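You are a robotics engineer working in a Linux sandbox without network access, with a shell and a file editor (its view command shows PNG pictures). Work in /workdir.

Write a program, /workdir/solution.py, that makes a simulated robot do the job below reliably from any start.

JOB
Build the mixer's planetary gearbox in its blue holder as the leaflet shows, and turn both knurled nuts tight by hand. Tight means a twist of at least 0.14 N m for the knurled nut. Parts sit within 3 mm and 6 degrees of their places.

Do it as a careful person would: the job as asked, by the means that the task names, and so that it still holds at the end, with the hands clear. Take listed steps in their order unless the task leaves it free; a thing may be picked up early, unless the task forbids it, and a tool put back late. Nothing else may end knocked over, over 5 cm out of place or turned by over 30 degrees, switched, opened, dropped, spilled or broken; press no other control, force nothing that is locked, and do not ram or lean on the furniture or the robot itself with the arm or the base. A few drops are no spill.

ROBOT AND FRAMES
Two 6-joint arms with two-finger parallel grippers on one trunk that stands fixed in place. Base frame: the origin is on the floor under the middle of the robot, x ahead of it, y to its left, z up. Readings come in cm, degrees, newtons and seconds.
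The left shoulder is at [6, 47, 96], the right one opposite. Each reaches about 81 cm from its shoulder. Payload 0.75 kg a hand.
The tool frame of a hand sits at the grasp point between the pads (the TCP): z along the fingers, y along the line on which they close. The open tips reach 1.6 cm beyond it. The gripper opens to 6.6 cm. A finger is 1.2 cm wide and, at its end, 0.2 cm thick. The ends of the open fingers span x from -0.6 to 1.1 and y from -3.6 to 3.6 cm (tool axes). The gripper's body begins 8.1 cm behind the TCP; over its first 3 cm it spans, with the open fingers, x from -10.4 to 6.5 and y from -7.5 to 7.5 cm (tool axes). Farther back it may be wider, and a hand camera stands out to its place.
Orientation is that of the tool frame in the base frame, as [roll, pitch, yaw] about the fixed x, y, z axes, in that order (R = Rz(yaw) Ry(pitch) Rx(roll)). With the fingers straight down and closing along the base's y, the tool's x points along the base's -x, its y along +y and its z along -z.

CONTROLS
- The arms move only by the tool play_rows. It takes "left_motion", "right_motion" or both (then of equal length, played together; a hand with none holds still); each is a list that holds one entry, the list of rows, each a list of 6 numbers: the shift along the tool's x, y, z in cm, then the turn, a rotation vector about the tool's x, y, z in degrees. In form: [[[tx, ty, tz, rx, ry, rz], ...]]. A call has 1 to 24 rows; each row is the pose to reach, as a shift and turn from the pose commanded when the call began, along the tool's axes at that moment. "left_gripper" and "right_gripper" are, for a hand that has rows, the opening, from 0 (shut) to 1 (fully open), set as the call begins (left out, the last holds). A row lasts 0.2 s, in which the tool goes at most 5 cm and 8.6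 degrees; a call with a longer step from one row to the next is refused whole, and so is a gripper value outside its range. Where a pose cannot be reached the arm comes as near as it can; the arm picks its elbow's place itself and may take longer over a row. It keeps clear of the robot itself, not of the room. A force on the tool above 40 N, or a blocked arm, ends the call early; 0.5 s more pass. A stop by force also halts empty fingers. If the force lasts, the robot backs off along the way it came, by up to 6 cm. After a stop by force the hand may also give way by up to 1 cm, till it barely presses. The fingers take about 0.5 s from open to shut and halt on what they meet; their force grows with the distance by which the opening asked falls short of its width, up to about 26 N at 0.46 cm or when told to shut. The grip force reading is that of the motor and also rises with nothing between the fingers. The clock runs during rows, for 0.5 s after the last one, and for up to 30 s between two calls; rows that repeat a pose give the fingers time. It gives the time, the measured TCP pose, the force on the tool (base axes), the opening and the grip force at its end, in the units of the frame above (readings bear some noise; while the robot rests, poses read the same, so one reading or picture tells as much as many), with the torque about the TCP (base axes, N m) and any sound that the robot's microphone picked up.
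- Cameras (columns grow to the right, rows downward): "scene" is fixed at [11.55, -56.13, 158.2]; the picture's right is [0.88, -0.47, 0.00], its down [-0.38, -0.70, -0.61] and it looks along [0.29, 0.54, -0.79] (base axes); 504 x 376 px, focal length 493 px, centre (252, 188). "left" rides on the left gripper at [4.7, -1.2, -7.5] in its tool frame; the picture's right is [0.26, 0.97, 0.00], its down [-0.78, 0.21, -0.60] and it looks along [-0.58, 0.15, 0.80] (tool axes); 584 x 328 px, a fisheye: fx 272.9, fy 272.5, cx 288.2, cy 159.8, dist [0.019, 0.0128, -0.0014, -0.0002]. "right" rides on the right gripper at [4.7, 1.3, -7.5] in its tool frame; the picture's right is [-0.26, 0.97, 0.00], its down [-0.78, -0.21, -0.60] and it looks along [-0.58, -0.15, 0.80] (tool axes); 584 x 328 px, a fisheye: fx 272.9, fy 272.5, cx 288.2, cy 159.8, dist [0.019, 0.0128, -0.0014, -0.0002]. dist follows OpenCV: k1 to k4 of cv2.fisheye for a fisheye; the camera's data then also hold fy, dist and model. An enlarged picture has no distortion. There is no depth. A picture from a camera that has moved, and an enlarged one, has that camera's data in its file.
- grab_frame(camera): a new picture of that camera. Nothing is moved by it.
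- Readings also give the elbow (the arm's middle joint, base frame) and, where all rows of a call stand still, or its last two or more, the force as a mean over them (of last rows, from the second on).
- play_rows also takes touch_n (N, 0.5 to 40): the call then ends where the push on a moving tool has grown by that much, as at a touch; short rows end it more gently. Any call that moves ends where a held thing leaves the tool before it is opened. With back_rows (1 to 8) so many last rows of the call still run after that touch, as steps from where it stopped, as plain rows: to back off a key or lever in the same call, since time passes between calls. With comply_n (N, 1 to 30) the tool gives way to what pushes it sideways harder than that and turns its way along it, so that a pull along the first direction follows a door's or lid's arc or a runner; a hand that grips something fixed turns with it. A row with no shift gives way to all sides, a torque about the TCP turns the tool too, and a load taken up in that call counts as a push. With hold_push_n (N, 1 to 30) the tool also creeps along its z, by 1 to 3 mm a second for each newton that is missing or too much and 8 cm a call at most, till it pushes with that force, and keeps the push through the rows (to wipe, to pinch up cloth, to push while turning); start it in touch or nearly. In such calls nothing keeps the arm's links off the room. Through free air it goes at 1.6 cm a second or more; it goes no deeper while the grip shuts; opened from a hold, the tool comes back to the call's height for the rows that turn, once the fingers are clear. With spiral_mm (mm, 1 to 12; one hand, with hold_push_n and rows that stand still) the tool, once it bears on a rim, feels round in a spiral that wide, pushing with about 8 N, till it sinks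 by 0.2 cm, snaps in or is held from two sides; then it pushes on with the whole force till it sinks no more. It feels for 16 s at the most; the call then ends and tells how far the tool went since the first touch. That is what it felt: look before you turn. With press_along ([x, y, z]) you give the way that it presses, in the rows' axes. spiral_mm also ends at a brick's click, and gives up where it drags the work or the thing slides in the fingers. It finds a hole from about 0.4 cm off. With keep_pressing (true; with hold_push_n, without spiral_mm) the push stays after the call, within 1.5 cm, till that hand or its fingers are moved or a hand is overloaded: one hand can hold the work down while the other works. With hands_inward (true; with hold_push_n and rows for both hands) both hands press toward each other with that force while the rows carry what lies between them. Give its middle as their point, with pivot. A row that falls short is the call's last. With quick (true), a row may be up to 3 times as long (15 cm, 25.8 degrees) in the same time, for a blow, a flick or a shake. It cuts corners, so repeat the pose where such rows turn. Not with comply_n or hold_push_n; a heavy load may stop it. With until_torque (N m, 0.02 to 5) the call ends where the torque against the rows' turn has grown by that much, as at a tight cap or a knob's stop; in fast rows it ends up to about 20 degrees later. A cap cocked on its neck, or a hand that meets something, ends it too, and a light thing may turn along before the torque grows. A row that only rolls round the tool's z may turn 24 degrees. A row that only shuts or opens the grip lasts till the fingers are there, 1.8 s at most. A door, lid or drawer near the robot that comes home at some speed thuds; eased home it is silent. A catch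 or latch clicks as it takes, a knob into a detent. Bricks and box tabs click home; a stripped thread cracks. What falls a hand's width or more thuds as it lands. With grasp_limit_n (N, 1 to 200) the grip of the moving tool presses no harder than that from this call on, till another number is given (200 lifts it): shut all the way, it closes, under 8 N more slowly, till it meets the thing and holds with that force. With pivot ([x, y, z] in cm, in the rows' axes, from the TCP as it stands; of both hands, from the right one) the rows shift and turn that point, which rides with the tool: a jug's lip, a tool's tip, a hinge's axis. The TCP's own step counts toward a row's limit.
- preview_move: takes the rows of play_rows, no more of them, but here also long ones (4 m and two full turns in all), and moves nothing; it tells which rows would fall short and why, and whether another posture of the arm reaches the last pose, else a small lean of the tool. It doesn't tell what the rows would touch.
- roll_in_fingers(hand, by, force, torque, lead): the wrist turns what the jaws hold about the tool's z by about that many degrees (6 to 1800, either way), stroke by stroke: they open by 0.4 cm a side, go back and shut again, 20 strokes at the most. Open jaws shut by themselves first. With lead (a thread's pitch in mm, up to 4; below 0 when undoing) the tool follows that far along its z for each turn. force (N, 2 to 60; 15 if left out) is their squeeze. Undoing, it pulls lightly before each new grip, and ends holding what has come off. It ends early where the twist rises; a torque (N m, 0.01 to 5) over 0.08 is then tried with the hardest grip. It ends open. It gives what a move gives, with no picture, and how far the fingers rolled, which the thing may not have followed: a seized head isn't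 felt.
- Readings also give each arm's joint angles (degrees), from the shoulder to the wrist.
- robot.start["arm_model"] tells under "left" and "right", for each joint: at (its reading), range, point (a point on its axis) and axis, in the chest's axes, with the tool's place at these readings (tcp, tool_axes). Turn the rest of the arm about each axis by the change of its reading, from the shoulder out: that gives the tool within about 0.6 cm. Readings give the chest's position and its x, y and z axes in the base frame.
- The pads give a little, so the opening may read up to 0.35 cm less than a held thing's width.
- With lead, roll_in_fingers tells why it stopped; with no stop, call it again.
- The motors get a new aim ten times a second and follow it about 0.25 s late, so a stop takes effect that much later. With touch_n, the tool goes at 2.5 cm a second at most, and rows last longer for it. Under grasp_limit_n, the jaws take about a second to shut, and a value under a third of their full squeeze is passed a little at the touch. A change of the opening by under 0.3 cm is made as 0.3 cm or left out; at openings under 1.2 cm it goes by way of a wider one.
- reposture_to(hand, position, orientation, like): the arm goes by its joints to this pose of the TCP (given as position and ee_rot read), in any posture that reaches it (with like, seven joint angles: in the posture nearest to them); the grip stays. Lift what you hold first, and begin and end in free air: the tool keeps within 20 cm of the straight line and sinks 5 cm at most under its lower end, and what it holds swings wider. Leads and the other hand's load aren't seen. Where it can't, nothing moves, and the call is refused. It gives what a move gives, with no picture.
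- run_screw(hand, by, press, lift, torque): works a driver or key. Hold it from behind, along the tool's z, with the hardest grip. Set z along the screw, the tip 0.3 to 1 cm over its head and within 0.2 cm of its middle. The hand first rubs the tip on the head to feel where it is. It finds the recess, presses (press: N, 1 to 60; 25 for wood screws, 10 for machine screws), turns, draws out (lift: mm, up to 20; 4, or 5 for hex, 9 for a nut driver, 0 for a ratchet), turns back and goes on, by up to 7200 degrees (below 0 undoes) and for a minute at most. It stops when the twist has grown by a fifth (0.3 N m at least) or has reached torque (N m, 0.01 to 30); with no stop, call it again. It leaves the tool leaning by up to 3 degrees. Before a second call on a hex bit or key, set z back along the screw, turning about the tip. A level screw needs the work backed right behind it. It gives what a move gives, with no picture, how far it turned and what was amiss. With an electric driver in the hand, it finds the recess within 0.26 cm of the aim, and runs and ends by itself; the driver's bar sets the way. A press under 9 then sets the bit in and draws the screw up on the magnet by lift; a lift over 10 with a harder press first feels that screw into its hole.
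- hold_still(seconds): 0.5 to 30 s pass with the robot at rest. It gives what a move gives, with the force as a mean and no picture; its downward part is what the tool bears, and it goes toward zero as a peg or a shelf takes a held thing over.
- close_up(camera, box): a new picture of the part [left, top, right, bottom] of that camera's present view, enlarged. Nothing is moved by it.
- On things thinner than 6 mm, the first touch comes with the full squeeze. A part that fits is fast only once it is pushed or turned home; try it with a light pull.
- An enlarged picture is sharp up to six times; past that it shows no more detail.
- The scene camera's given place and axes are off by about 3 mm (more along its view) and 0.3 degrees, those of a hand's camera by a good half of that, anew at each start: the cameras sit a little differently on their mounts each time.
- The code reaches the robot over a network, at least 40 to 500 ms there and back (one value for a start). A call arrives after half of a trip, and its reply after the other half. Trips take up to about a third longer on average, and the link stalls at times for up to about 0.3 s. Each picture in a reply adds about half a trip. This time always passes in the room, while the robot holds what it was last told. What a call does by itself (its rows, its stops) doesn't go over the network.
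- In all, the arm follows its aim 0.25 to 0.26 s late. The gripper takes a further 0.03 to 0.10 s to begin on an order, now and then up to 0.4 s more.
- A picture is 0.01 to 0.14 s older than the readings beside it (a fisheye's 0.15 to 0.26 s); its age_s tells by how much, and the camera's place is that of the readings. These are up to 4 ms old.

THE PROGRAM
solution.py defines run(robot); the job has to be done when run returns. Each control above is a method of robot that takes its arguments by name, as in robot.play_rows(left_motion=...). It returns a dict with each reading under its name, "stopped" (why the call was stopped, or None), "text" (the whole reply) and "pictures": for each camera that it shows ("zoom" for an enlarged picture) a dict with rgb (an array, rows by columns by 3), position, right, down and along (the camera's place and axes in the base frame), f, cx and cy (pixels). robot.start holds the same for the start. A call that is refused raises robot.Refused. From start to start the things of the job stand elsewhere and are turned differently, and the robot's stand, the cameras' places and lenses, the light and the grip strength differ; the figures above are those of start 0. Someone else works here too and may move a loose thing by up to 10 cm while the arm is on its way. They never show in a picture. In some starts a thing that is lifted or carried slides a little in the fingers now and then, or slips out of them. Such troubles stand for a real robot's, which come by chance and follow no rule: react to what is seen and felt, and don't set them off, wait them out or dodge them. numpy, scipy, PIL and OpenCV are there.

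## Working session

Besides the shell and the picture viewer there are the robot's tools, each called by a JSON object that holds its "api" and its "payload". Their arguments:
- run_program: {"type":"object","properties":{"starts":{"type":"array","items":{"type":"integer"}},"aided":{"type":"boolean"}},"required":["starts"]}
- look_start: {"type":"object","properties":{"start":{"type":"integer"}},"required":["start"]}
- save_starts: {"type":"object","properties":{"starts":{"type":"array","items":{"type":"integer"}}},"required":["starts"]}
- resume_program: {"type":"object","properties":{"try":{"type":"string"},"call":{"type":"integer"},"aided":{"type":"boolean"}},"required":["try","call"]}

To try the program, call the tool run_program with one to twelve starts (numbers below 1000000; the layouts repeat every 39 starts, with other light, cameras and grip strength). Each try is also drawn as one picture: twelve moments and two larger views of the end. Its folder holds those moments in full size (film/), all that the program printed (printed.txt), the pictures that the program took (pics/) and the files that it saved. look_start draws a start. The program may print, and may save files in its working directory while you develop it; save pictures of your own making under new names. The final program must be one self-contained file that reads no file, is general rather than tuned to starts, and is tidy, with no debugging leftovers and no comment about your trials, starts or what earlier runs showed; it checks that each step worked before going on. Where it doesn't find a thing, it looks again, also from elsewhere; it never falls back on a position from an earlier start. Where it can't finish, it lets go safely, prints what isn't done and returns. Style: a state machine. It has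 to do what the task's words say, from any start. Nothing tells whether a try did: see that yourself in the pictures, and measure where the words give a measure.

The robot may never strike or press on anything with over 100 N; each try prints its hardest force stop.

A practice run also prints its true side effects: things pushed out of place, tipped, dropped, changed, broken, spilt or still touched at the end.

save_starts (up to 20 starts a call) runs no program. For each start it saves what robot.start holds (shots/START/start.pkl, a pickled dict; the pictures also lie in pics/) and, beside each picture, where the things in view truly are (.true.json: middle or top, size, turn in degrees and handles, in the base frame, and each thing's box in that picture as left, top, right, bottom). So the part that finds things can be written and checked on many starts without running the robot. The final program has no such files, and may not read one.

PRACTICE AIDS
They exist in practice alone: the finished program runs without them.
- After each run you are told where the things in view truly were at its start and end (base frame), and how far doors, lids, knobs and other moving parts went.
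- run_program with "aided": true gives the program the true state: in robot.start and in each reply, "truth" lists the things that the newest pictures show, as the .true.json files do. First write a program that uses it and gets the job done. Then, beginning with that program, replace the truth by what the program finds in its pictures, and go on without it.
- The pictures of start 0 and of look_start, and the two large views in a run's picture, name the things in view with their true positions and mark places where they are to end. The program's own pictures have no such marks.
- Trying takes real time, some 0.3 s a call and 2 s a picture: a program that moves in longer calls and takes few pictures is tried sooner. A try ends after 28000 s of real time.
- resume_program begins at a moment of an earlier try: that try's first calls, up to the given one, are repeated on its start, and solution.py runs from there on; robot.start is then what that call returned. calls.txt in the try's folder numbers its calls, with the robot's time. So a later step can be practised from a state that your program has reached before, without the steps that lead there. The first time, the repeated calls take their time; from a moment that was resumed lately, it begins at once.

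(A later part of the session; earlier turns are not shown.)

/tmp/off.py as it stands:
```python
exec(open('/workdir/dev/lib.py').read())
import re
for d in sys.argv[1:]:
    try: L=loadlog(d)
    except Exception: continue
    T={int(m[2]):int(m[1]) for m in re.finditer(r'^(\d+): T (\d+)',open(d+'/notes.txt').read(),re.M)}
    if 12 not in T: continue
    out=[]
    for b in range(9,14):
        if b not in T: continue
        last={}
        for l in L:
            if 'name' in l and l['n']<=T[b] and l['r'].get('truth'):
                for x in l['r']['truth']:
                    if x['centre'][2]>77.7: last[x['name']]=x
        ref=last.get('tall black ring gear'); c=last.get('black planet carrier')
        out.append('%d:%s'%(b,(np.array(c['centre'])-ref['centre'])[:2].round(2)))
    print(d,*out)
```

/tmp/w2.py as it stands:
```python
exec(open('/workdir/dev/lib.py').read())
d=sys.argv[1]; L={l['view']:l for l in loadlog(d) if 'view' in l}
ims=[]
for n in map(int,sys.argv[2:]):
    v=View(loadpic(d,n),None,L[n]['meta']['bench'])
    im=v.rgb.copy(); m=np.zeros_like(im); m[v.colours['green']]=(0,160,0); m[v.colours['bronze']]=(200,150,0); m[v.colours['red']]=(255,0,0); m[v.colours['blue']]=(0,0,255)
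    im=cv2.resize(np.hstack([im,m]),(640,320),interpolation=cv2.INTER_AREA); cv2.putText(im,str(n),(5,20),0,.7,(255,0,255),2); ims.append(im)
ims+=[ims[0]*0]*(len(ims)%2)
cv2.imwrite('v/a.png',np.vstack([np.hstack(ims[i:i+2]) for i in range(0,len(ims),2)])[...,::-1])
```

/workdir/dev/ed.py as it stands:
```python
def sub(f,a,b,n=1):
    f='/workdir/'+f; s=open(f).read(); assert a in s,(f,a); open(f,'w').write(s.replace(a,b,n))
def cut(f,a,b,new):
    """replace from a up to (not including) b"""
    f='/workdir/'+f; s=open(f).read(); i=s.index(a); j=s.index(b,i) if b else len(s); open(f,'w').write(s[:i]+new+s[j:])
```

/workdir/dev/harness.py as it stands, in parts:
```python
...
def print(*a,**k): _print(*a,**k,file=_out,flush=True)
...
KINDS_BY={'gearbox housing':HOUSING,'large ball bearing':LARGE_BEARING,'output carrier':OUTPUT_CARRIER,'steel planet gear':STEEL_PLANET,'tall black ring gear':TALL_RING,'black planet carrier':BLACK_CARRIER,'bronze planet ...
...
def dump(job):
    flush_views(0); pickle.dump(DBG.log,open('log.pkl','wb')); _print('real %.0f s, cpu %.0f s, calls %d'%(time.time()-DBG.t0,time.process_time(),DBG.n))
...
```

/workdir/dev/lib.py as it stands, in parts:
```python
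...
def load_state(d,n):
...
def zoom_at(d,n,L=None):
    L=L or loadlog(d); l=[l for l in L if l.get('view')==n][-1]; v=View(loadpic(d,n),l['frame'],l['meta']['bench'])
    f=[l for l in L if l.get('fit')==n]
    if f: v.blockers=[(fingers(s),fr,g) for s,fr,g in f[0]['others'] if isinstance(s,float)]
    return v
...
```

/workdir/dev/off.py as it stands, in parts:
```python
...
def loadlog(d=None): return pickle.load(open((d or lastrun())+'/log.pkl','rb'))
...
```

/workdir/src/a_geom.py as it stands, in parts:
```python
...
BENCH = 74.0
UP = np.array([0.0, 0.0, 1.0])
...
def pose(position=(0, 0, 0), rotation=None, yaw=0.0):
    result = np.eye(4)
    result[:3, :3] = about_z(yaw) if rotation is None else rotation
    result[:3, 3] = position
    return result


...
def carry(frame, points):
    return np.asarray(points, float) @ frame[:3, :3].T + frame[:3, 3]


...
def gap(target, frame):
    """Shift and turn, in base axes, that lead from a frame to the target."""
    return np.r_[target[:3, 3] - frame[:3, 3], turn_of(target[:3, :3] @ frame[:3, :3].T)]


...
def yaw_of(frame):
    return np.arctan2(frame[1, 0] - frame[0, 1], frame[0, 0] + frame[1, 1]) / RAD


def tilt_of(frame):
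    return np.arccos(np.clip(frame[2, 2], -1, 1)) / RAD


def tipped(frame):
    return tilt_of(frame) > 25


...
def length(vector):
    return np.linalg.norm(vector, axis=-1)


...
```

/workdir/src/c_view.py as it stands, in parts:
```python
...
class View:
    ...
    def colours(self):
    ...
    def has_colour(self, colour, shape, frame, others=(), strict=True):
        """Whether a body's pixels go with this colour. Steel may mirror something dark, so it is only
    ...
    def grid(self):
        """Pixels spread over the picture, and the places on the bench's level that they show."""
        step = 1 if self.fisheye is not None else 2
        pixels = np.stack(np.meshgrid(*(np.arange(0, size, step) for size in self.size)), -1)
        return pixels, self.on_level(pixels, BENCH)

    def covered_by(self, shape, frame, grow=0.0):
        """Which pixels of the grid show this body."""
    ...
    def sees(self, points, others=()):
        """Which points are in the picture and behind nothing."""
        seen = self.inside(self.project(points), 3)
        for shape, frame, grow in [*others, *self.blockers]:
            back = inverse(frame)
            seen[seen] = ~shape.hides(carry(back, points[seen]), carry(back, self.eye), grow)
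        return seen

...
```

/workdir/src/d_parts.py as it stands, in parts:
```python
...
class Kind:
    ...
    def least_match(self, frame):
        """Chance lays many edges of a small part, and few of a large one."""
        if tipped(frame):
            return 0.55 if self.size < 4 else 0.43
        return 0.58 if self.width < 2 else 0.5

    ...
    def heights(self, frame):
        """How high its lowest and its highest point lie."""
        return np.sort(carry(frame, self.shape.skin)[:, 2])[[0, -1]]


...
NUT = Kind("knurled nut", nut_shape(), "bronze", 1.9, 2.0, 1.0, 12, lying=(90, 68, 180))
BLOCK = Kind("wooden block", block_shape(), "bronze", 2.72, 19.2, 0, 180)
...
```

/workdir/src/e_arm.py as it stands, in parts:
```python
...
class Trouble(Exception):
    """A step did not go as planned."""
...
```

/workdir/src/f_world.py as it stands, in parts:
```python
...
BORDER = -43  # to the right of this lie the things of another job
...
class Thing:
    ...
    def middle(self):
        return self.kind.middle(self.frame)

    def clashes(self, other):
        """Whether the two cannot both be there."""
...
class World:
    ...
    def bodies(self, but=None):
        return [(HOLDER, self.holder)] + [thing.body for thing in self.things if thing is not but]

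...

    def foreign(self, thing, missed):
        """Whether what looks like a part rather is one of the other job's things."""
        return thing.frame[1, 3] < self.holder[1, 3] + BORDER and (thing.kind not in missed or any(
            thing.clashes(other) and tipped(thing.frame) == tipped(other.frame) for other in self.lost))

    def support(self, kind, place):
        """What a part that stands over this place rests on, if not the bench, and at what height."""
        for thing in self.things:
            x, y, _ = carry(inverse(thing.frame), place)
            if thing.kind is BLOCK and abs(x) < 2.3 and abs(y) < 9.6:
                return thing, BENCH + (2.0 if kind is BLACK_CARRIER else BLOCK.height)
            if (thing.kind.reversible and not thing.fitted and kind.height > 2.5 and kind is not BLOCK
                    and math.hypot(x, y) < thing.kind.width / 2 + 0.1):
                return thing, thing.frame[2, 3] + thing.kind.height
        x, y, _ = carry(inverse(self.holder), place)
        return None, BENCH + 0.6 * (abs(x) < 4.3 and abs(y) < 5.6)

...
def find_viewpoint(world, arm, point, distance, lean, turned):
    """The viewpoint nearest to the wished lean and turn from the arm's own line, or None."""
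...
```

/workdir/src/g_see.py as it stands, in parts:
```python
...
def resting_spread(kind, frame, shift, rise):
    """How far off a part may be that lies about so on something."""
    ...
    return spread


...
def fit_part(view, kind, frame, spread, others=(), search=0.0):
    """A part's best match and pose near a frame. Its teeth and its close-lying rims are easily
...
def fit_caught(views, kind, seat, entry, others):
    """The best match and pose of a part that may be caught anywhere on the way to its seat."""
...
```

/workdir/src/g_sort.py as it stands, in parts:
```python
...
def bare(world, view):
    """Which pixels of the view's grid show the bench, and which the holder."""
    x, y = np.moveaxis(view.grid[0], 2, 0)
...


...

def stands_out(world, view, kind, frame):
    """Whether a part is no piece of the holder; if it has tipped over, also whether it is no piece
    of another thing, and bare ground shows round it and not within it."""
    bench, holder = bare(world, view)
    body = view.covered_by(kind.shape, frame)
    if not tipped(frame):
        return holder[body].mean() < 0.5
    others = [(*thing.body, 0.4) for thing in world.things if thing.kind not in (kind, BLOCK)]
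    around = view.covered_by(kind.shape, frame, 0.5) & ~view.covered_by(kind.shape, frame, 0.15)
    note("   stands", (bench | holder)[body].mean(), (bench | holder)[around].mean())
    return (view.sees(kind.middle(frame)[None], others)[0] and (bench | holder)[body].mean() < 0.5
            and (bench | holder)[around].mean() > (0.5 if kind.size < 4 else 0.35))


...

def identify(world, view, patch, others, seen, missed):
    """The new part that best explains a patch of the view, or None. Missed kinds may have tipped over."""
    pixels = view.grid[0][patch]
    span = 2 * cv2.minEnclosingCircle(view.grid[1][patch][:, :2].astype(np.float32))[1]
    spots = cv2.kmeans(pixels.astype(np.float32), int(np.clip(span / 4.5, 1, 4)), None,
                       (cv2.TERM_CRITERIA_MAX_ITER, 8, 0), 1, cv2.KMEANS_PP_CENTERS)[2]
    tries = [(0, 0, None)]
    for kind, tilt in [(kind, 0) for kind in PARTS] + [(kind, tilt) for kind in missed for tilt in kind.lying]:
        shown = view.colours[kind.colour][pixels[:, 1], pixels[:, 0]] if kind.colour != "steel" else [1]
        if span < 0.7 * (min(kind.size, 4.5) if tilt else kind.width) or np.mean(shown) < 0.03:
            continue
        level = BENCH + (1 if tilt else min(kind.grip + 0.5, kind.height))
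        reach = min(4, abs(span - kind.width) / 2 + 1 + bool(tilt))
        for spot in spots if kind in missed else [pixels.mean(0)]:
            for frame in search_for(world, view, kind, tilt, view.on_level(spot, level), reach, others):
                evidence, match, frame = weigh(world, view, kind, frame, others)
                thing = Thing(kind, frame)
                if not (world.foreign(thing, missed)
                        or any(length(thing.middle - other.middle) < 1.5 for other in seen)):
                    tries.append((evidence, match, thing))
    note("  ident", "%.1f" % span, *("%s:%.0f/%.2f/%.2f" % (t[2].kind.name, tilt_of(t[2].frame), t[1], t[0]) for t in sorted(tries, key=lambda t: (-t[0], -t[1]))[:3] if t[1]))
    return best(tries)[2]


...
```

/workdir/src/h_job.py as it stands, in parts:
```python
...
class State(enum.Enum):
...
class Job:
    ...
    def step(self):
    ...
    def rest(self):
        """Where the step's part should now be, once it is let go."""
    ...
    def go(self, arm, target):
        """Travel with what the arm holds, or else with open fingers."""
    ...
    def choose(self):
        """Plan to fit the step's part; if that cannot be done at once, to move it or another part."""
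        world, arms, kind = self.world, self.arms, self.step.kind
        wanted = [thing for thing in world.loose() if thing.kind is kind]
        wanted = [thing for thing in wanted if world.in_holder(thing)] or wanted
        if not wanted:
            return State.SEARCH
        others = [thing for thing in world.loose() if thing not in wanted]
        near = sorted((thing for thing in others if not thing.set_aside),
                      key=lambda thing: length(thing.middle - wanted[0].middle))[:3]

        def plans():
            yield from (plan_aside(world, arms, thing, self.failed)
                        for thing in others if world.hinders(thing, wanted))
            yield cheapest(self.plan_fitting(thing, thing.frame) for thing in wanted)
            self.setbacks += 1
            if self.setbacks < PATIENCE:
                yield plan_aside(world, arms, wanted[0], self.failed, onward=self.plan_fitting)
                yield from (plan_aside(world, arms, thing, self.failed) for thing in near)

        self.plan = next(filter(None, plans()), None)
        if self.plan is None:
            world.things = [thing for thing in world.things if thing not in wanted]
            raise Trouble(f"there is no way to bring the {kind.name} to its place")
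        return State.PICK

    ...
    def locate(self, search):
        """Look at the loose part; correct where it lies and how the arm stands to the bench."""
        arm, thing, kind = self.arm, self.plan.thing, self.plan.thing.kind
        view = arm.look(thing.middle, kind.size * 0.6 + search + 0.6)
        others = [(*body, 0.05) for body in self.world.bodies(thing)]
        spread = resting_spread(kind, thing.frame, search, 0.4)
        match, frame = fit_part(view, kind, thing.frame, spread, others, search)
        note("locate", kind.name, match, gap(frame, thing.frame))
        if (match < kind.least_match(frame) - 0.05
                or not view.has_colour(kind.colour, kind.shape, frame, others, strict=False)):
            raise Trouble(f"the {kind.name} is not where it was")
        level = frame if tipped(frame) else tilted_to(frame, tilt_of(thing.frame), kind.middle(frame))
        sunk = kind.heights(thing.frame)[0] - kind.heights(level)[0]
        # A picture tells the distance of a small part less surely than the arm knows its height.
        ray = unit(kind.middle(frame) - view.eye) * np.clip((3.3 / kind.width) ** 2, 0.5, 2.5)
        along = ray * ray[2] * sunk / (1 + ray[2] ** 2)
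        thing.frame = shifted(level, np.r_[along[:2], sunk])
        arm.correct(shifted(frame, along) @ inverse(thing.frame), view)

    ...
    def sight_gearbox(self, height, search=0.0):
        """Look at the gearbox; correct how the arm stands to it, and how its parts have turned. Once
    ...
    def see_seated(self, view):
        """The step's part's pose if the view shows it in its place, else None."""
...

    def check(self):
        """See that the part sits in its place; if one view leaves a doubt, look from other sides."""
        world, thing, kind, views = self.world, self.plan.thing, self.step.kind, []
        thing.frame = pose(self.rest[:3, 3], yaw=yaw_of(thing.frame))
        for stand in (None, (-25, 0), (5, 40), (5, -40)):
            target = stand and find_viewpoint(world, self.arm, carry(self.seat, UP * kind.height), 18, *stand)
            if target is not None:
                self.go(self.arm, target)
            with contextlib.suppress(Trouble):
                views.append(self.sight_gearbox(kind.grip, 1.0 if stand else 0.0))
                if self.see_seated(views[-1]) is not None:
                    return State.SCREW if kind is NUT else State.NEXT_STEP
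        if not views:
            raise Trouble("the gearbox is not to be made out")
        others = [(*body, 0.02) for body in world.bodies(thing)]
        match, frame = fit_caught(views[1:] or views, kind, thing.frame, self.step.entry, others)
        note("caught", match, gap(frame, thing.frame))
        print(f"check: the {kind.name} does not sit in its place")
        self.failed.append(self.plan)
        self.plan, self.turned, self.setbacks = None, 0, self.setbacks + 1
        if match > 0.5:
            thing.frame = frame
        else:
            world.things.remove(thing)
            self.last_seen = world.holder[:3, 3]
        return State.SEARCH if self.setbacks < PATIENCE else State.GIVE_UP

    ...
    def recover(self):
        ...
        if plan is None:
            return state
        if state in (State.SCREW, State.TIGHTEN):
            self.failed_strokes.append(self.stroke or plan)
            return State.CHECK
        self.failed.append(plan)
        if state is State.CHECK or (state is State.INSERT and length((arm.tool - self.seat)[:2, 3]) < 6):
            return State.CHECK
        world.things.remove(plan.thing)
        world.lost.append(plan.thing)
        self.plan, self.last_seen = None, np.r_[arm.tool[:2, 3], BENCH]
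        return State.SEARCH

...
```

View /workdir/v/a.png

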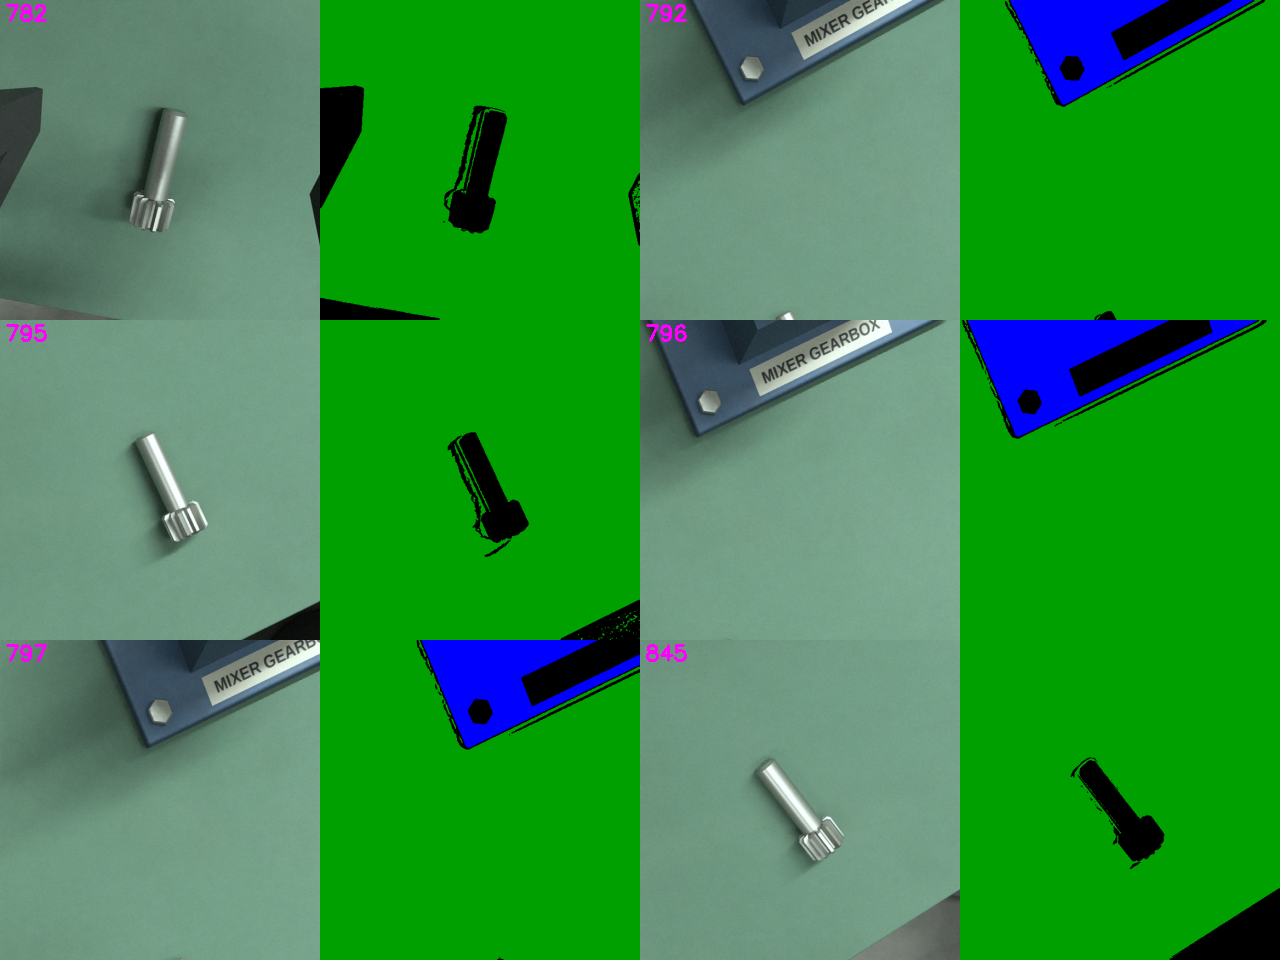

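```bash
cd /workdir; cat > /tmp/sil.py <<'E'
exec(open('/workdir/dev/lib.py').read())
import re
from multiprocessing import Pool
def note(*a): pass
def job(d):
    out=[]
    L=loadlog(d); calls={l['n']:l for l in L if 'n' in l and 'name' in l}
    ns=sorted(int(f[-8:-4]) for f in glob.glob(d+'/state_*.pkl'))
    if not ns: return out
    w=load_state(d,ns[0]).world
    best_={}
    for l in L:
        if 'fit' in l and len(l['bodies'])==1 and isinstance(globals().get(l['bodies'][0][0]) if isinstance(l['bodies'][0][0],str) else None,Kind):
            k=globals()[l['bodies'][0][0]]; f=l['motion']@l['bodies'][0][1]
            if tipped(f) and l['match']>0.33 and k.heights(f)[0]<BENCH+1.2:
                key=(l['fit'],k.name,tuple(np.round(k.middle(f)[:2]/3)))
                if key not in best_ or l['match']>best_[key][0]: best_[key]=(l['match'],k,f)
    for (n,name,_),(m,k,f) in best_.items():
        try: v=zoom_at(d,n,L)
        except Exception as e: continue
        tr=None
        for c in range(n,n-40,-1):
            t=calls.get(c,{}).get('r',{}).get('truth')
            if t:
                xs=[x for x in t if KINDS_BY.get(x['name']) is k]
                if xs: tr=min(xs,key=lambda x:length(np.array(x['centre'])-k.middle(f))); break
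        real = tr is not None and length((np.array(tr['centre'])-k.middle(f))[:2])<1.3 and tr['tilt']>20
        g=v.colours['green'][v.grid[0][...,1],v.grid[0][...,0]]
        body=v.covered_by(k.shape,f); ar=v.covered_by(k.shape,f,0.5)&~v.covered_by(k.shape,f,0.2)
        if not body.any(): continue
        out.append((name,real,round(m,2),round(g[body].mean(),2),round(g[ar].mean(),2),d[5:],n,round(tilt_of(f)),tr and tr['tilt']))
    return out
ds=sorted(glob.glob('runs/04[6-9]*')+glob.glob('runs/05*'))
with Pool(6) as p: R=sum(p.map(job,ds),[])
pickle.dump(R,open('/tmp/sil.pkl','wb'))
for name in sorted({r[0] for r in R}):
    re_=[r for r in R if r[0]==name and r[1]]; gh=[r for r in R if r[0]==name and not r[1]]
    print(name,'real',len(re_),'ghost',len(gh))
    print('  real',[tuple(map(float,r[2:5])) for r in sorted(re_,key=lambda r:r[2])[:16]])
    print('  ghost',[(*map(float,r[2:5]),*r[5:]) for r in sorted(gh,key=lambda r:-(r[4]-r[3]))[:7]])
E
nproc; timeout 560 python3 /tmp/sil.py
```

```text
2
black planet carrier real 17 ghost 29
  real [(0.43, 0.0, 0.81), (0.45, 0.0, 0.92), (0.73, 0.01, 1.0), (0.76, 0.0, 1.0), (0.76, 0.01, 1.0), (0.78, 0.01, 0.99), (0.78, 0.0, 0.99), (0.78, 0.01, 1.0), (0.79, 0.01, 1.0), (0.8, 0.0, 1.0), (0.8, 0.01, 1.0), (0.8, 0.01, 1.0), (0.81, 0.0, 0.98), (0.81, 0.01, 1.0), (0.82, 0.0, 1.0), (0.82, 0.01, 0.99)]
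  ghost [(0.6, 0.0, 0.99, '051_start122', 101, 176, 0), (0.55, 0.0, 0.87, '051_start127', 213, 33, 147), (0.37, 0.25, 0.93, '051_start122', 102, 42, 0), (0.35, 0.35, 1.0, '051_start127', 160, 178, 147), (0.35, 0.35, 1.0, '051_start127', 160, 178, 147), (0.35, 0.34, 0.93, '051_start122', 104, 43, 0), (0.39, 0.0, 0.59, '047_start96', 143, 46, 0)]
bronze planet real 7 ghost 10
  real [(0.59, 0.01, 1.0), (0.62, 0.0, 0.94), (0.62, 0.0, 0.98), (0.64, 0.0, 1.0), (0.64, 0.0, 1.0), (0.66, 0.02, 1.0), (0.67, 0.01, 1.0)]
  ghost [(0.37, 0.0, 0.74, '051_start129', 201, 89, 90), (0.78, 0.0, 0.67, '051_start120', 254, 93, 90), (0.34, 0.09, 0.74, '047_start91', 571, 91, 0), (0.39, 0.06, 0.71, '051_start120', 255, 98, 0), (0.34, 0.04, 0.64, '051_start120', 252, 92, 0), (0.38, 0.12, 0.71, '047_start91', 572, 90, 0), (0.39, 0.0, 0.54, '047_start91', 570, 92, 0)]
knurled nut real 0 ghost 89
  real []
  ghost [(0.63, 0.0, 1.0, '051_start118', 125, 90, None), (0.8, 0.0, 1.0, '051_start118', 128, 70, None), (0.56, 0.0, 1.0, '051_start118', 130, 92, None), (0.56, 0.0, 1.0, '051_start118', 131, 92, None), (0.64, 0.0, 1.0, '051_start118', 1226, 89, None), (0.66, 0.0, 1.0, '051_start118', 1229, 89, None), (0.65, 0.0, 1.0, '051_start121', 1435, 89, None)]
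motor pinion real 57 ghost 77
  real [(0.33, 0.2, 0.9), (0.34, 0.25, 0.73), (0.34, 0.29, 0.62), (0.35, 0.53, 0.85), (0.37, 0.12, 0.97), (0.37, 0.37, 0.65), (0.37, 0.55, 0.78), (0.37, 0.1, 0.97), (0.38, 0.28, 0.64), (0.38, 0.16, 0.95), (0.39, 0.35, 0.85), (0.4, 0.07, 0.97), (0.4, 0.44, 0.83), (0.43, 0.05, 0.94), (0.43, 0.24, 0.98), (0.43, 0.14, 0.94)]
  ghost [(0.67, 0.0, 0.72, '051_start121', 337, 95, 94), (0.42, 0.07, 0.78, '051_start121', 282, 95, 94), (0.72, 0.0, 0.69, '051_start121', 423, 101, 94), (0.34, 0.01, 0.68, '051_start121', 423, 93, 94), (0.33, 0.01, 0.67, '051_start121', 423, 93, 94), (0.33, 0.01, 0.66, '051_start121', 373, 94, 94), (0.33, 0.14, 0.77, '051_start121', 373, 97, 94)]
output carrier real 20 ghost 58
  real [(0.52, 0.11, 1.0), (0.53, 0.07, 0.66), (0.54, 0.05, 0.61), (0.56, 0.18, 1.0), (0.57, 0.04, 0.32), (0.57, 0.18, 0.77), (0.58, 0.18, 0.96), (0.58, 0.04, 0.64), (0.58, 0.03, 0.66), (0.59, 0.17, 0.78), (0.6, 0.23, 0.93), (0.6, 0.16, 1.0), (0.63, 0.25, 0.96), (0.63, 0.18, 1.0), (0.7, 0.3, 0.63), (0.72, 0.26, 0.88)]
  ghost [(0.38, 0.02, 0.97, '048_start92', 312, 64, 180), (0.34, 0.03, 0.97, '048_start92', 308, 65, 180), (0.63, 0.0, 0.78, '048_start92', 380, 71, 180), (0.47, 0.06, 0.77, '048_start92', 248, 61, 180), (0.55, 0.01, 0.72, '051_start119', 277, 125, 71), (0.58, 0.0, 0.71, '051_start119', 277, 124, 71), (0.54, 0.0, 0.71, '051_start119', 277, 124, 71)]
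steel planet real 7 ghost 419
  real [(0.36, 0.28, 0.85), (0.49, 0.26, 0.76), (0.65, 0.54, 1.0), (0.67, 0.44, 1.0), (0.68, 0.11, 1.0), (0.69, 0.11, 1.0), (0.7, 0.01, 1.0)]
  ghost [(0.65, 0.0, 1.0, '048_start46', 348, 91, 0), (0.56, 0.0, 1.0, '048_start46', 348, 89, 0), (0.49, 0.04, 1.0, '048_start46', 98, 90, 0), (0.63, 0.0, 0.94, '048_start46', 702, 93, 0), (0.34, 0.02, 0.96, '048_start87', 302, 93, 0), (0.35, 0.04, 0.96, '048_start46', 374, 91, 0), (0.64, 0.0, 0.91, '048_start46', 702, 92, 0)]
```

```bash
cd /workdir; rm -rf /tmp/src_bak7; cp -r src /tmp/src_bak7; cat > /tmp/p1.py <<'E'
exec(open('/workdir/dev/ed.py').read())
sub('src/d_parts.py','return 0.55 if self.size < 4 else 0.43','return 0.55 if self.size < 4 else 0.5')
cut('src/g_sort.py','def stands_out','def identify','''def shares_of(ground, view, kind, frame):
    """How much of what a part would cover in a view shows this ground, and how much round it."""
    around = view.covered_by(kind.shape, frame, 0.5) & ~view.covered_by(kind.shape, frame, 0.17)
    return [ground[mask].sum() / max(1, mask.sum()) for mask in (view.covered_by(kind.shape, frame), around)]


def matches(world, view, kind, frame, match):
    """Whether a match is good enough. A lying part with bare bench all round it needs fewer edges."""
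    lack = kind.least_match(frame) - match
    if 0 < lack < 0.16 and tipped(frame):
        within, around = shares_of(bare(world, view)[0], view, kind, frame)
        return within < 0.25 and around > 0.88
    return lack <= 0


def stands_out(world, view, kind, frame):
    """Whether a part is no piece of the holder; if it has tipped over, also whether it is no piece
    of another thing, and bare ground shows round it and not within it."""
    bench, holder = bare(world, view)
    if not tipped(frame):
        return shares_of(holder, view, kind, frame)[0] < 0.5
    others = [(*thing.body, 0.4) for thing in world.things if thing.kind not in (kind, BLOCK)]
    within, around = shares_of(bench | holder, view, kind, frame)
    return (view.sees(kind.middle(frame)[None], others)[0] and within < 0.5
            and around > (0.5 if kind.size < 4 else 0.35))


def weigh(world, view, kind, frame, others):
    """Fit a part near a frame. Returns how much speaks for it, and its pose."""
    match, frame = fit_part(view, kind, frame, resting_spread(kind, frame, 0.3, 0.3), others)
    doubt = 0.05 * tipped(frame) * world.times_lost(Thing(kind, frame))
    if (not matches(world, view, kind, frame, match - doubt)
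            or view.sees(carry(frame, kind.shape.skin)).mean() < 0.75
            or not view.has_colour(kind.colour, kind.shape, frame, others, not tipped(frame))
            or not stands_out(world, view, kind, frame)):
        return 0.0, match, frame
    edges = len(view.edges([(kind.shape, frame)], others)[0]) * kind.shape.spacing
    return max(match + 0.05 - kind.least_match(frame), match / 12) * math.sqrt(edges), match, frame


''')
cut('src/f_world.py','    def foreign','    def support','''    def times_lost(self, thing):
        """How often the hand has come in vain for such a thing at this place."""
        return sum(thing.clashes(other) and tipped(thing.frame) == tipped(other.frame) for other in self.lost)

    def foreign(self, thing, missed):
        """Whether what looks like a part rather is one of the other job's things."""
        beyond = thing.frame[1, 3] < self.holder[1, 3] + BORDER
        return beyond and (thing.kind not in missed or self.times_lost(thing) > 0)

''')
sub('src/h_job.py','''        if (match < kind.least_match(frame) - 0.05
''','''        if (not matches(self.world, view, kind, frame, match + 0.05)
''')
sub('src/h_job.py','''        near = sorted((thing for thing in others if not thing.set_aside),
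                      key=lambda thing: length(thing.middle - wanted[0].middle))[:3]

''','''
        def room(thing):
            return length((thing.middle - wanted[0].middle)[:2]) - thing.kind.size / 2 - thing.kind.height

        near = sorted((thing for thing in others if room(thing) < 5.5 and not thing.set_aside), key=room)

''')
sub('src/h_job.py','''            world.things = [thing for thing in world.things if thing not in wanted]
            raise''','''            world.forget(*wanted)
            raise''')
sub('src/h_job.py','''        world.things.remove(plan.thing)
        world.lost.append(plan.thing)
''','''        world.forget(plan.thing)
''')
sub('src/f_world.py','''    def times_lost''','''    def forget(self, *things):
        self.things = [thing for thing in self.things if thing not in things]
        self.lost += things

    def times_lost''')
cut('src/h_job.py','    def check(self)','        print(f"check:','''    def check(self):
        """See that the part sits in its place; if one view leaves a doubt, look from other sides."""
        world, thing, kind, views, seated = self.world, self.plan.thing, self.step.kind, [], False
        following = State.SCREW if kind is NUT else State.NEXT_STEP
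        thing.frame = pose(self.rest[:3, 3], yaw=yaw_of(thing.frame))
        for stand in (None, (-25, 0), (5, 40), (5, -40)):
            target = stand and find_viewpoint(world, self.arm, carry(self.seat, UP * kind.height), 18, *stand)
            if target is not None:
                self.go(self.arm, target)
            with contextlib.suppress(Trouble):
                views.append(self.sight_gearbox(kind.grip, 1.0 if stand else 0.0))
                seated |= self.see_seated(views[-1]) is not None
            if seated and (stand is None or kind is NUT):
                return following
        if not views:
            raise Trouble("the gearbox is not to be made out")
        others = [(*body, 0.02) for body in world.bodies(thing)]
        match, frame = fit_caught(views[1:] or views, kind, thing.frame, self.step.entry, others)
        note("caught", match, gap(frame, thing.frame))
        if seated and (match < 0.5 or tilt_of(frame) < 8):
            return following
''')
E
python3 /tmp/p1.py; cat dev/ed.py; cat dev/t3.py; ls runs/051_start46/state* | head -4;  ls runs/051_start127/state*
```

```text
def sub(f,a,b,n=1):
    f='/workdir/'+f; s=open(f).read(); assert a in s,(f,a); open(f,'w').write(s.replace(a,b,n))
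def cut(f,a,b,new):
    """replace from a up to (not including) b"""
    f='/workdir/'+f; s=open(f).read(); i=s.index(a); j=s.index(b,i) if b else len(s); open(f,'w').write(s[:i]+new+s[j:])
# lays parts on their side or upside down before the job goes on
TODO=None
_c3=Job.choose
def _sab(job):
    global TODO
    w=job.world
    if TODO is None:
        k=int(abs(job.robot.start['left_position'][0]*100))%4
        TODO=[[(NUT,90),(NUT,180),(PINION,90)],[(NUT,90),(STEEL_PLANET,90),(BLACK_CARRIER,45)],[(NUT,75),(PINION,90),(BRONZE_PLANET,90)],[(BLACK_CARRIER,45),(NUT,90),(NUT,180)]][k]
        note('SAB',[(a.name,b) for a,b in TODO]); job.tries=0
    if getattr(job,'victim',None) is not None:
        if job.victim in w.things: w.things.remove(job.victim); job.last_seen=np.r_[job.victim.middle[:2],BENCH]
        job.victim=None; job.setbacks=0; job.failed=[]; return State.SEARCH
    while TODO:
        kind,tilt=TODO.pop(0)
        ts=[t for t in w.loose() if t.kind is kind and tipped(t.frame)==(tilt>150)]
        plans=[]
        for t in ts[:1]:
            for place in itertools.islice(roomy_places(w,t),2):
                for yaw in range(0,360,60):
                    g=pose(rotation=about_z(yaw)@about_y(tilt)); g=shifted(g,place-kind.middle(g)*(1,1,0)-UP*kind.heights(g)[0])
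                    plans.append(plan_transfer(w,job.arms,t,t.frame,g,5,[]))
        p=cheapest(plans); note('SAB',kind.name,tilt,p is not None)
        if p: job.plan=p; job.victim=p.thing; return State.PICK
    return _c3(job)
Job.choose=_sab
runs/051_start46/state_0199.pkl
runs/051_start46/state_0233.pkl
runs/051_start46/state_0269.pkl
runs/051_start46/state_0332.pkl
runs/051_start127/state_0215.pkl
runs/051_start127/state_0251.pkl
runs/051_start127/state_0291.pkl
```

```bash
cd /workdir; U=4 R=051_start127:291 ./mk harness n0 t1
```

```text
(no output)
```

{"api": "resume_program", "payload": {"try": "051_start127", "call": 291, "aided": true}}

```text
start 127: the program ran to its end; ended at 934 s after 137 calls; force stops 0; side effects: none; picture: runs/052_start127/film.png
truly, at the start (base frame, cm): gearbox housing middle [39.7, 8.3, 77.8], turned -90.0 degrees; large ball bearing middle [40.6, -2.3, 74.4], turned 86.0 degrees; output carrier middle [55.4, 10.6, 77.0], turned 0.0 degrees; black planet carrier middle [60.5, -21.8, 77.3], turned -87.0 degrees; motor pinion middle [44.3, -6.1, 75.9], turned -168.0 degrees; steel planet gear middle [40.1, -11.5, 74.6], turned 136.0 degrees; steel planet gear middle [38.5, -16.7, 74.6], turned 98.0 degrees; steel planet gear middle [40.4, -31.5, 74.6], turned -113.0 degrees; steel planet gear middle [43.5, -38.1, 74.6], turned 154.0 degrees; bronze planet gear middle [48.4, -9.1, 74.5], turned -159.0 degrees; bronze planet gear middle [53.8, -19.2, 74.5], turned -86.0 degrees; bronze planet gear middle [55.1, -26.2, 74.5], turned -93.0 degrees; tall black ring gear middle [41.5, 21.1, 75.0], turned 33.0 degrees; short bronze ring gear middle [52.2, 23.9, 74.7], turned -74.0 degrees; gearbox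 end cover middle [69.8, 23.6, 74.8], turned -119.0 degrees; small ball bearing middle [45.3, -15.9, 74.4], turned 37.0 degrees
truly, at the end (base frame, cm): gearbox housing middle [55.1, -4.5, 80.2], turned -91.0 degrees; large ball bearing middle [55.1, -4.5, 78.5], turned 165.0 degrees; output carrier middle [55.1, -4.4, 77.8], turned 64.0 degrees; black planet carrier middle [48.3, -49.7, 75.6], turned -4.0 degrees; motor pinion middle [44.3, -6.1, 75.9], turned -168.0 degrees; steel planet gear middle [40.1, -11.5, 74.6], turned 136.0 degrees; steel planet gear middle [56.4, -5.1, 80.3], turned -22.0 degrees; steel planet gear middle [40.4, -31.5, 74.6], turned -113.0 degrees; steel planet gear middle [43.5, -38.1, 74.6], turned 154.0 degrees; bronze planet gear middle [48.4, -9.1, 74.5], turned -159.0 degrees; bronze planet gear middle [53.8, -19.2, 74.5], turned -86.0 degrees; bronze planet gear middle [55.8, -26.3, 74.5], turned -93.0 degrees; tall black ring gear middle [41.5, 21.1, 75.0], turned 33.0 degrees; short bronze ring gear middle [52.2, 23.9, 74.7], turned -74.0 degrees; gearbox end cover middle [69.8, 23.6, 74.8], turned -119.0 degrees; small ball bearing middle [45.3, -15.9, 74.4], turned 37.0 degrees
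built 4 []
real 574 s, cpu 127 s, calls 428
```

```bash
cd /workdir; U=3 R=051_start46:233 ./mk harness n0 t1; grep -v "turned\|gearbox\|ident.*0.00 .*0.00 .*0.00\|grip\|seen" runs/052_start127/notes.txt | cut -c1-170 | head -40
```

```text
291: == output carrier left -40 90 120 1.98  [55.86 11.6  77.  ] 0.00
294: locate output carrier 0.05 [ 0.96  1.69 -0.08  0.01  0.05 -0.84]
pick: the output carrier is not where it was
298: lacking ['output carrier']
301:   ident 9.0 short bronze ring gear:1/0.77/2.12 tall black ring gear:2/0.73/0.00 end cover:1/0.45/0.00
301:   ident 1.8 knurled nut:0/0.22/0.00
302:   ident 0.9 motor pinion:0/0.24/0.00
302:   ident 0.9 motor pinion:0/0.27/0.00
302:   ident 1.2
303:   ident 0.9 motor pinion:0/0.28/0.00
303:   ident 0.8 motor pinion:0/0.14/0.00
303: lacking ['output carrier']
306:   ident 0.9 motor pinion:0/0.22/0.00
306:   ident 0.9 motor pinion:0/0.22/0.00
307:   ident 0.9 motor pinion:0/0.18/0.00
307: lacking ['output carrier']
310:   ident 1.7 motor pinion:0/0.78/0.94 steel planet:0/0.19/0.00
310:   ident 1.6 steel planet:0/0.39/0.00 motor pinion:0/0.34/0.00
311:   ident 1.7 steel planet:0/0.22/0.00 motor pinion:0/0.19/0.00
311:   ident 0.9 motor pinion:0/0.29/0.00
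311: lacking ['output carrier']
314:   ident 8.9 tall black ring gear:1/0.81/2.31 steel planet:0/0.43/0.00 end cover:0/0.42/0.00
314:   ident 3.1 black planet carrier:0/0.21/0.00 output carrier:0/0.16/0.00
315:   ident 8.4 short bronze ring gear:0/0.83/1.96 tall black ring gear:1/0.83/0.00 steel planet:0/0.47/0.00
316:   ident 8.5 short bronze ring gear:1/0.82/2.11 tall black ring gear:1/0.83/0.00 end cover:1/0.49/0.00
317: lacking ['output carrier']
322: block 0.45 210 11.04
323:   ident 2.3 bronze planet:0/0.87/0.93 steel planet:0/0.89/0.00 motor pinion:0/0.36/0.00
323:   ident 1.4 motor pinion:0/0.68/0.58 steel planet:0/0.27/0.00
323:   ident 0.9 motor pinion:0/0.28/0.00
324:   ident 2.3 knurled nut:0/0.65/0.65 bronze planet:0/0.34/0.00 steel planet:0/0.33/0.00
324:   ident 0.9 motor pinion:0/0.30/0.00
324:   ident 0.9 motor pinion:0/0.31/0.00
325:   ident 0.9 motor pinion:0/0.32/0.00
326:   ident 2.3 knurled nut:0/0.66/0.68 steel planet:0/0.34/0.00 bronze planet:0/0.34/0.00
326:   ident 0.9 motor pinion:0/0.33/0.00
326:   ident 0.9 motor pinion:0/0.35/0.00
327:   ident 2.2 bronze planet:0/0.86/0.89 steel planet:0/0.88/0.00 motor pinion:0/0.38/0.00
327:   ident 0.9 motor pinion:0/0.33/0.00
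328:   ident 0.9 motor pinion:0/0.20/0.00
```

{"api": "resume_program", "payload": {"try": "051_start46", "call": 233, "aided": true}}

```text
start 46: the program ran to its end; ended at 531 s after 79 calls; force stops 0; side effects: none; picture: runs/053_start46/film.png
truly, at the start (base frame, cm): gearbox housing middle [43.9, 15.0, 77.8], turned 10.0 degrees; large ball bearing middle [53.7, 10.7, 74.4], turned -61.0 degrees; output carrier middle [41.1, 6.2, 77.0], turned -39.0 degrees; black planet carrier middle [56.3, -18.3, 77.3], turned -90.0 degrees; motor pinion middle [43.8, -13.3, 75.9], turned -168.0 degrees; steel planet gear middle [35.9, -10.2, 74.6], turned 97.0 degrees; steel planet gear middle [36.1, -20.0, 74.6], turned -72.0 degrees; steel planet gear middle [32.0, -14.9, 74.6], turned -32.0 degrees; steel planet gear middle [50.0, -31.9, 74.6], turned -121.0 degrees; bronze planet gear middle [41.2, -5.8, 74.5], turned -23.0 degrees; bronze planet gear middle [39.8, -1.6, 74.5], turned -66.0 degrees; bronze planet gear middle [45.0, -9.1, 74.5], turned 65.0 degrees; tall black ring gear middle [37.6, 28.7, 75.0], turned -27.0 degrees; short bronze ring gear middle [46.8, 28.1, 74.7], turned -91.0 degrees; gearbox end cover middle [56.4, 28.2, 74.8], turned 127.0 degrees; small ball bearing middle [41.0, -26.1, 74.4], turned -2.0 degrees
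truly, at the end (base frame, cm): gearbox housing middle [50.1, 0.6, 80.2], turned 90.0 degrees; large ball bearing middle [50.1, 0.5, 78.5], turned -39.0 degrees; output carrier middle [50.1, 0.6, 77.8], turned 61.0 degrees; black planet carrier middle [42.5, -34.2, 75.3], turned -32.0 degrees; motor pinion middle [43.8, -13.3, 75.9], turned -168.0 degrees; steel planet gear middle [35.9, -10.2, 74.6], turned 97.0 degrees; steel planet gear middle [36.1, -20.0, 74.6], turned -72.0 degrees; steel planet gear middle [32.0, -14.9, 74.6], turned -32.0 degrees; steel planet gear middle [50.0, -31.9, 74.6], turned -121.0 degrees; bronze planet gear middle [41.2, -5.8, 74.5], turned -23.0 degrees; bronze planet gear middle [39.8, -1.6, 74.5], turned -66.0 degrees; bronze planet gear middle [45.0, -9.1, 74.5], turned 65.0 degrees; tall black ring gear middle [37.6, 28.7, 75.0], turned -27.0 degrees; short bronze ring gear middle [46.8, 28.1, 74.7], turned -91.0 degrees; gearbox end cover middle [56.4, 28.2, 74.8], turned 127.0 degrees; small ball bearing middle [41.0, -26.1, 74.4], turned -2.0 degrees
built 3 []
real 266 s, cpu 7 s, calls 312
```

```bash
cd /workdir; grep -v "turned\|gearbox\|ident" runs/053_start46/notes.txt | cut -c1-170 | head -24;  grep -v "turned\|gearbox\|ident\|grip\|seen" runs/052_start127/notes.txt | cut -c1-170 | tail -n +8 | head -24;  grep  "output carrier:[0-9]*/[0-9.]*/[0-9.]*[1-9]" runs/052_start127/notes.txt | cut -c1-150
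```

```text
233: == large bearing left -20 90 110 0.43  [53.41 10.86 74.45] 0.00
235: locate large bearing 0.80 [-0.05 -0.01  0.    0.41  0.81  0.  ]
238: locate large bearing 0.80 [ 0.01 -0.03  0.06 -0.13  0.2  -0.  ]
243: opening 3.10 [-0.11  0.16 -0.15  0.12 -0.01 -0.31]
246: grip 0.72 [ 0.    0.02  0.05 -0.08 -0.14  0.  ]
248: grip 0.84 [-0.    0.    0.01 -0.06 -0.2  -0.  ]
248: seen [ 0.17  0.17 -6.29  0.17  0.52  0.29] over entry 5.39
252: grip 0.81 [-0.   -0.   -0.01 -0.1  -0.11  0.  ]
252: seen [ 0.11 -0.03 -1.5  -0.08 -0.35  0.13] over entry 0.60
258: down 0.60/0.11/0 0.40/0.16/0 0.27/0.07/1 0.05/0.10/1 -0.01/0.02/2 -0.03/0.04/1 -0.40/0.12/2 left 0.00
259: grip 0.79 [-0.    0.   -0.01  0.07  0.1  -0.  ]
259: seen [ 0.03 -0.02 -0.49 -0.12 -0.42 -0.07] over entry -0.41
264: placed 0.76 [-0.01  0.02 -0.06  0.01 -0.01 -0.  ]
   TRUTH [50.1, 0.6, 78.6] [78.1, 79.0] tilt 0 seat z 78.10 
264: T 2 225
264: == output carrier left -20 20 120 0.42  [40.81  6.41 77.  ] 0.00
266: locate output carrier 0.70 [-0.09  0.01  0.07  0.28 -0.01 -0.03]
269: locate output carrier 0.74 [-0.   -0.   -0.    0.01 -0.16  0.02]
278: opening 4.21 [ 0.   -0.05 -0.05 -0.39 -0.16  0.46]
281: grip 0.74 [ 0.03 -0.02  0.03 -0.38 -0.11 -0.15]
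284: grip 0.78 [ 0.02  0.01 -0.01  0.04 -0.18 -0.04]
284: seen [ 0.09 -0.1  -5.79 -0.06  0.11  0.03] over entry 1.59
288: grip 0.77 [ 0.01 -0.    0.   -0.02 -0.08  0.01]
288: seen [-0.05  0.02 -4.81 -0.2  -0.01 -0.02] over entry 0.61
317: lacking ['output carrier']
322: block 0.45 210 11.04
329: lacking ['output carrier']
334: block 0.85 257 17.90
337: == output carrier left -60 180 110 6.69  [57.68 24.66 75.61] 71.09
339: locate output carrier 0.60 [ 0.03 -0.2  -0.17 -0.27  0.15 -0.58]
342: locate output carrier 0.63 [-0.02 -0.   -0.05  0.14  0.08  0.11]
347: opening 4.21 [ 0.05 -0.08  0.19 -0.01 -0.45  0.08]
385: down 0.44/0.14/0 0.30/0.10/2 0.37/0.16/2 -0.07/0.07/1 -0.09/0.06/2 -0.51/0.04/1 -0.93/0.13/1 -1.11/0.12/0 -1.39/0.10/0 -1.52/0.09/1 -1.68/0.06/1 -2.16/0.04/2 -2.35/0
392: placed 0.83 [ 0.03  0.03  0.07 -0.36 -0.33 -1.41]
   TRUTH [55.1, -4.5, 77.8] [74.8, 80.8] tilt 0 seat z 74.80 
392: T 3 530
392: == steel planet right -30 0 240 0.89  [ 39.33 -15.84  74.6 ] 0.00
396: locate steel planet 0.89 [-0.09 -0.15 -0.24 -0.1   0.03 -0.11]
399: locate steel planet 0.78 [ 0.    0.    0.06  0.18 -0.1  -0.01]
405: opening 1.62 [-0.19 -0.02 -0.01  0.27  0.18 -0.38]
422: down 0.64/0.17/0 0.23/0.14/-1 0.07/0.10/-0 0.05/0.01/-2 0.07/0.16/1 -0.23/0.12/-0 -0.24/0.11/-0 -0.43/0.12/-0 left 0.02
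428: placed 0.79 [-0.02  0.01 -0.26 -0.2  -0.16 -0.13]
   TRUTH [56.4, -5.1, 80.3] [79.7, 80.9] tilt 0 seat z 79.65 
428: T 4 574
336:   ident 11.2 short bronze ring gear:1/0.77/1.92 output carrier:71/0.49/0.31 tall black ring gear:1/0.62/0.00
336:   ident 6.9 output carrier:71/0.50/0.34 steel planet:0/0.37/0.00 output carrier:71/0.27/0.00
```

```bash
cd /workdir; python3 /tmp/w2.py runs/052_start127 313 314 315 316 333 336
```

```text
Traceback (most recent call last):
  File "/tmp/w2.py", line 5, in <module>
    v=View(loadpic(d,n),None,L[n]['meta']['bench'])
           ~~~~~~~^^^^^
  File "<string>", line 41, in loadpic
ValueError: 333 is not in list
```

View /workdir/v/a.png

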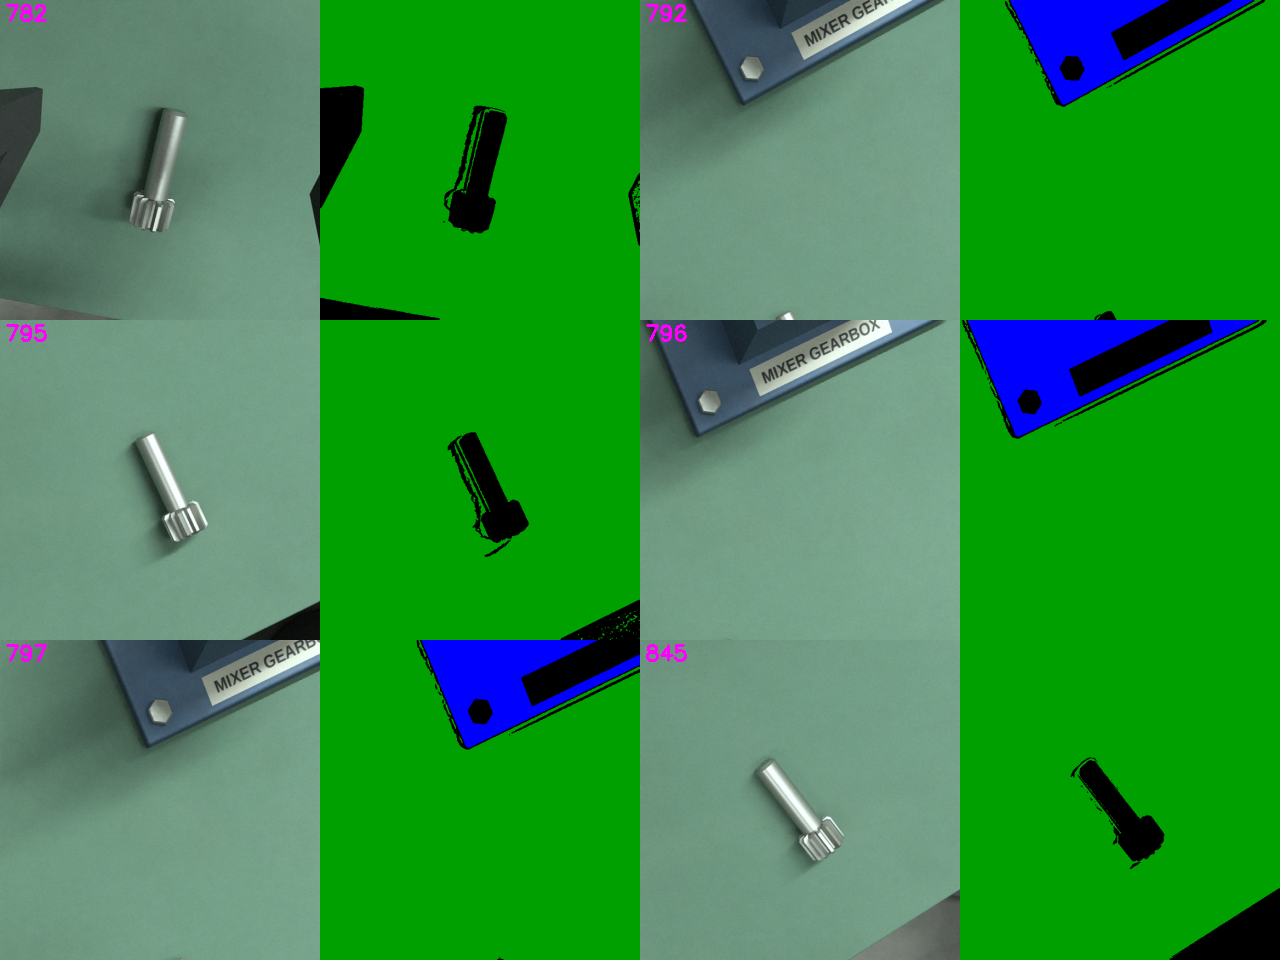

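```bash
cd /workdir; python3 /tmp/w2.py runs/052_start127 313 315 316 336
```

```text
(no output)
```

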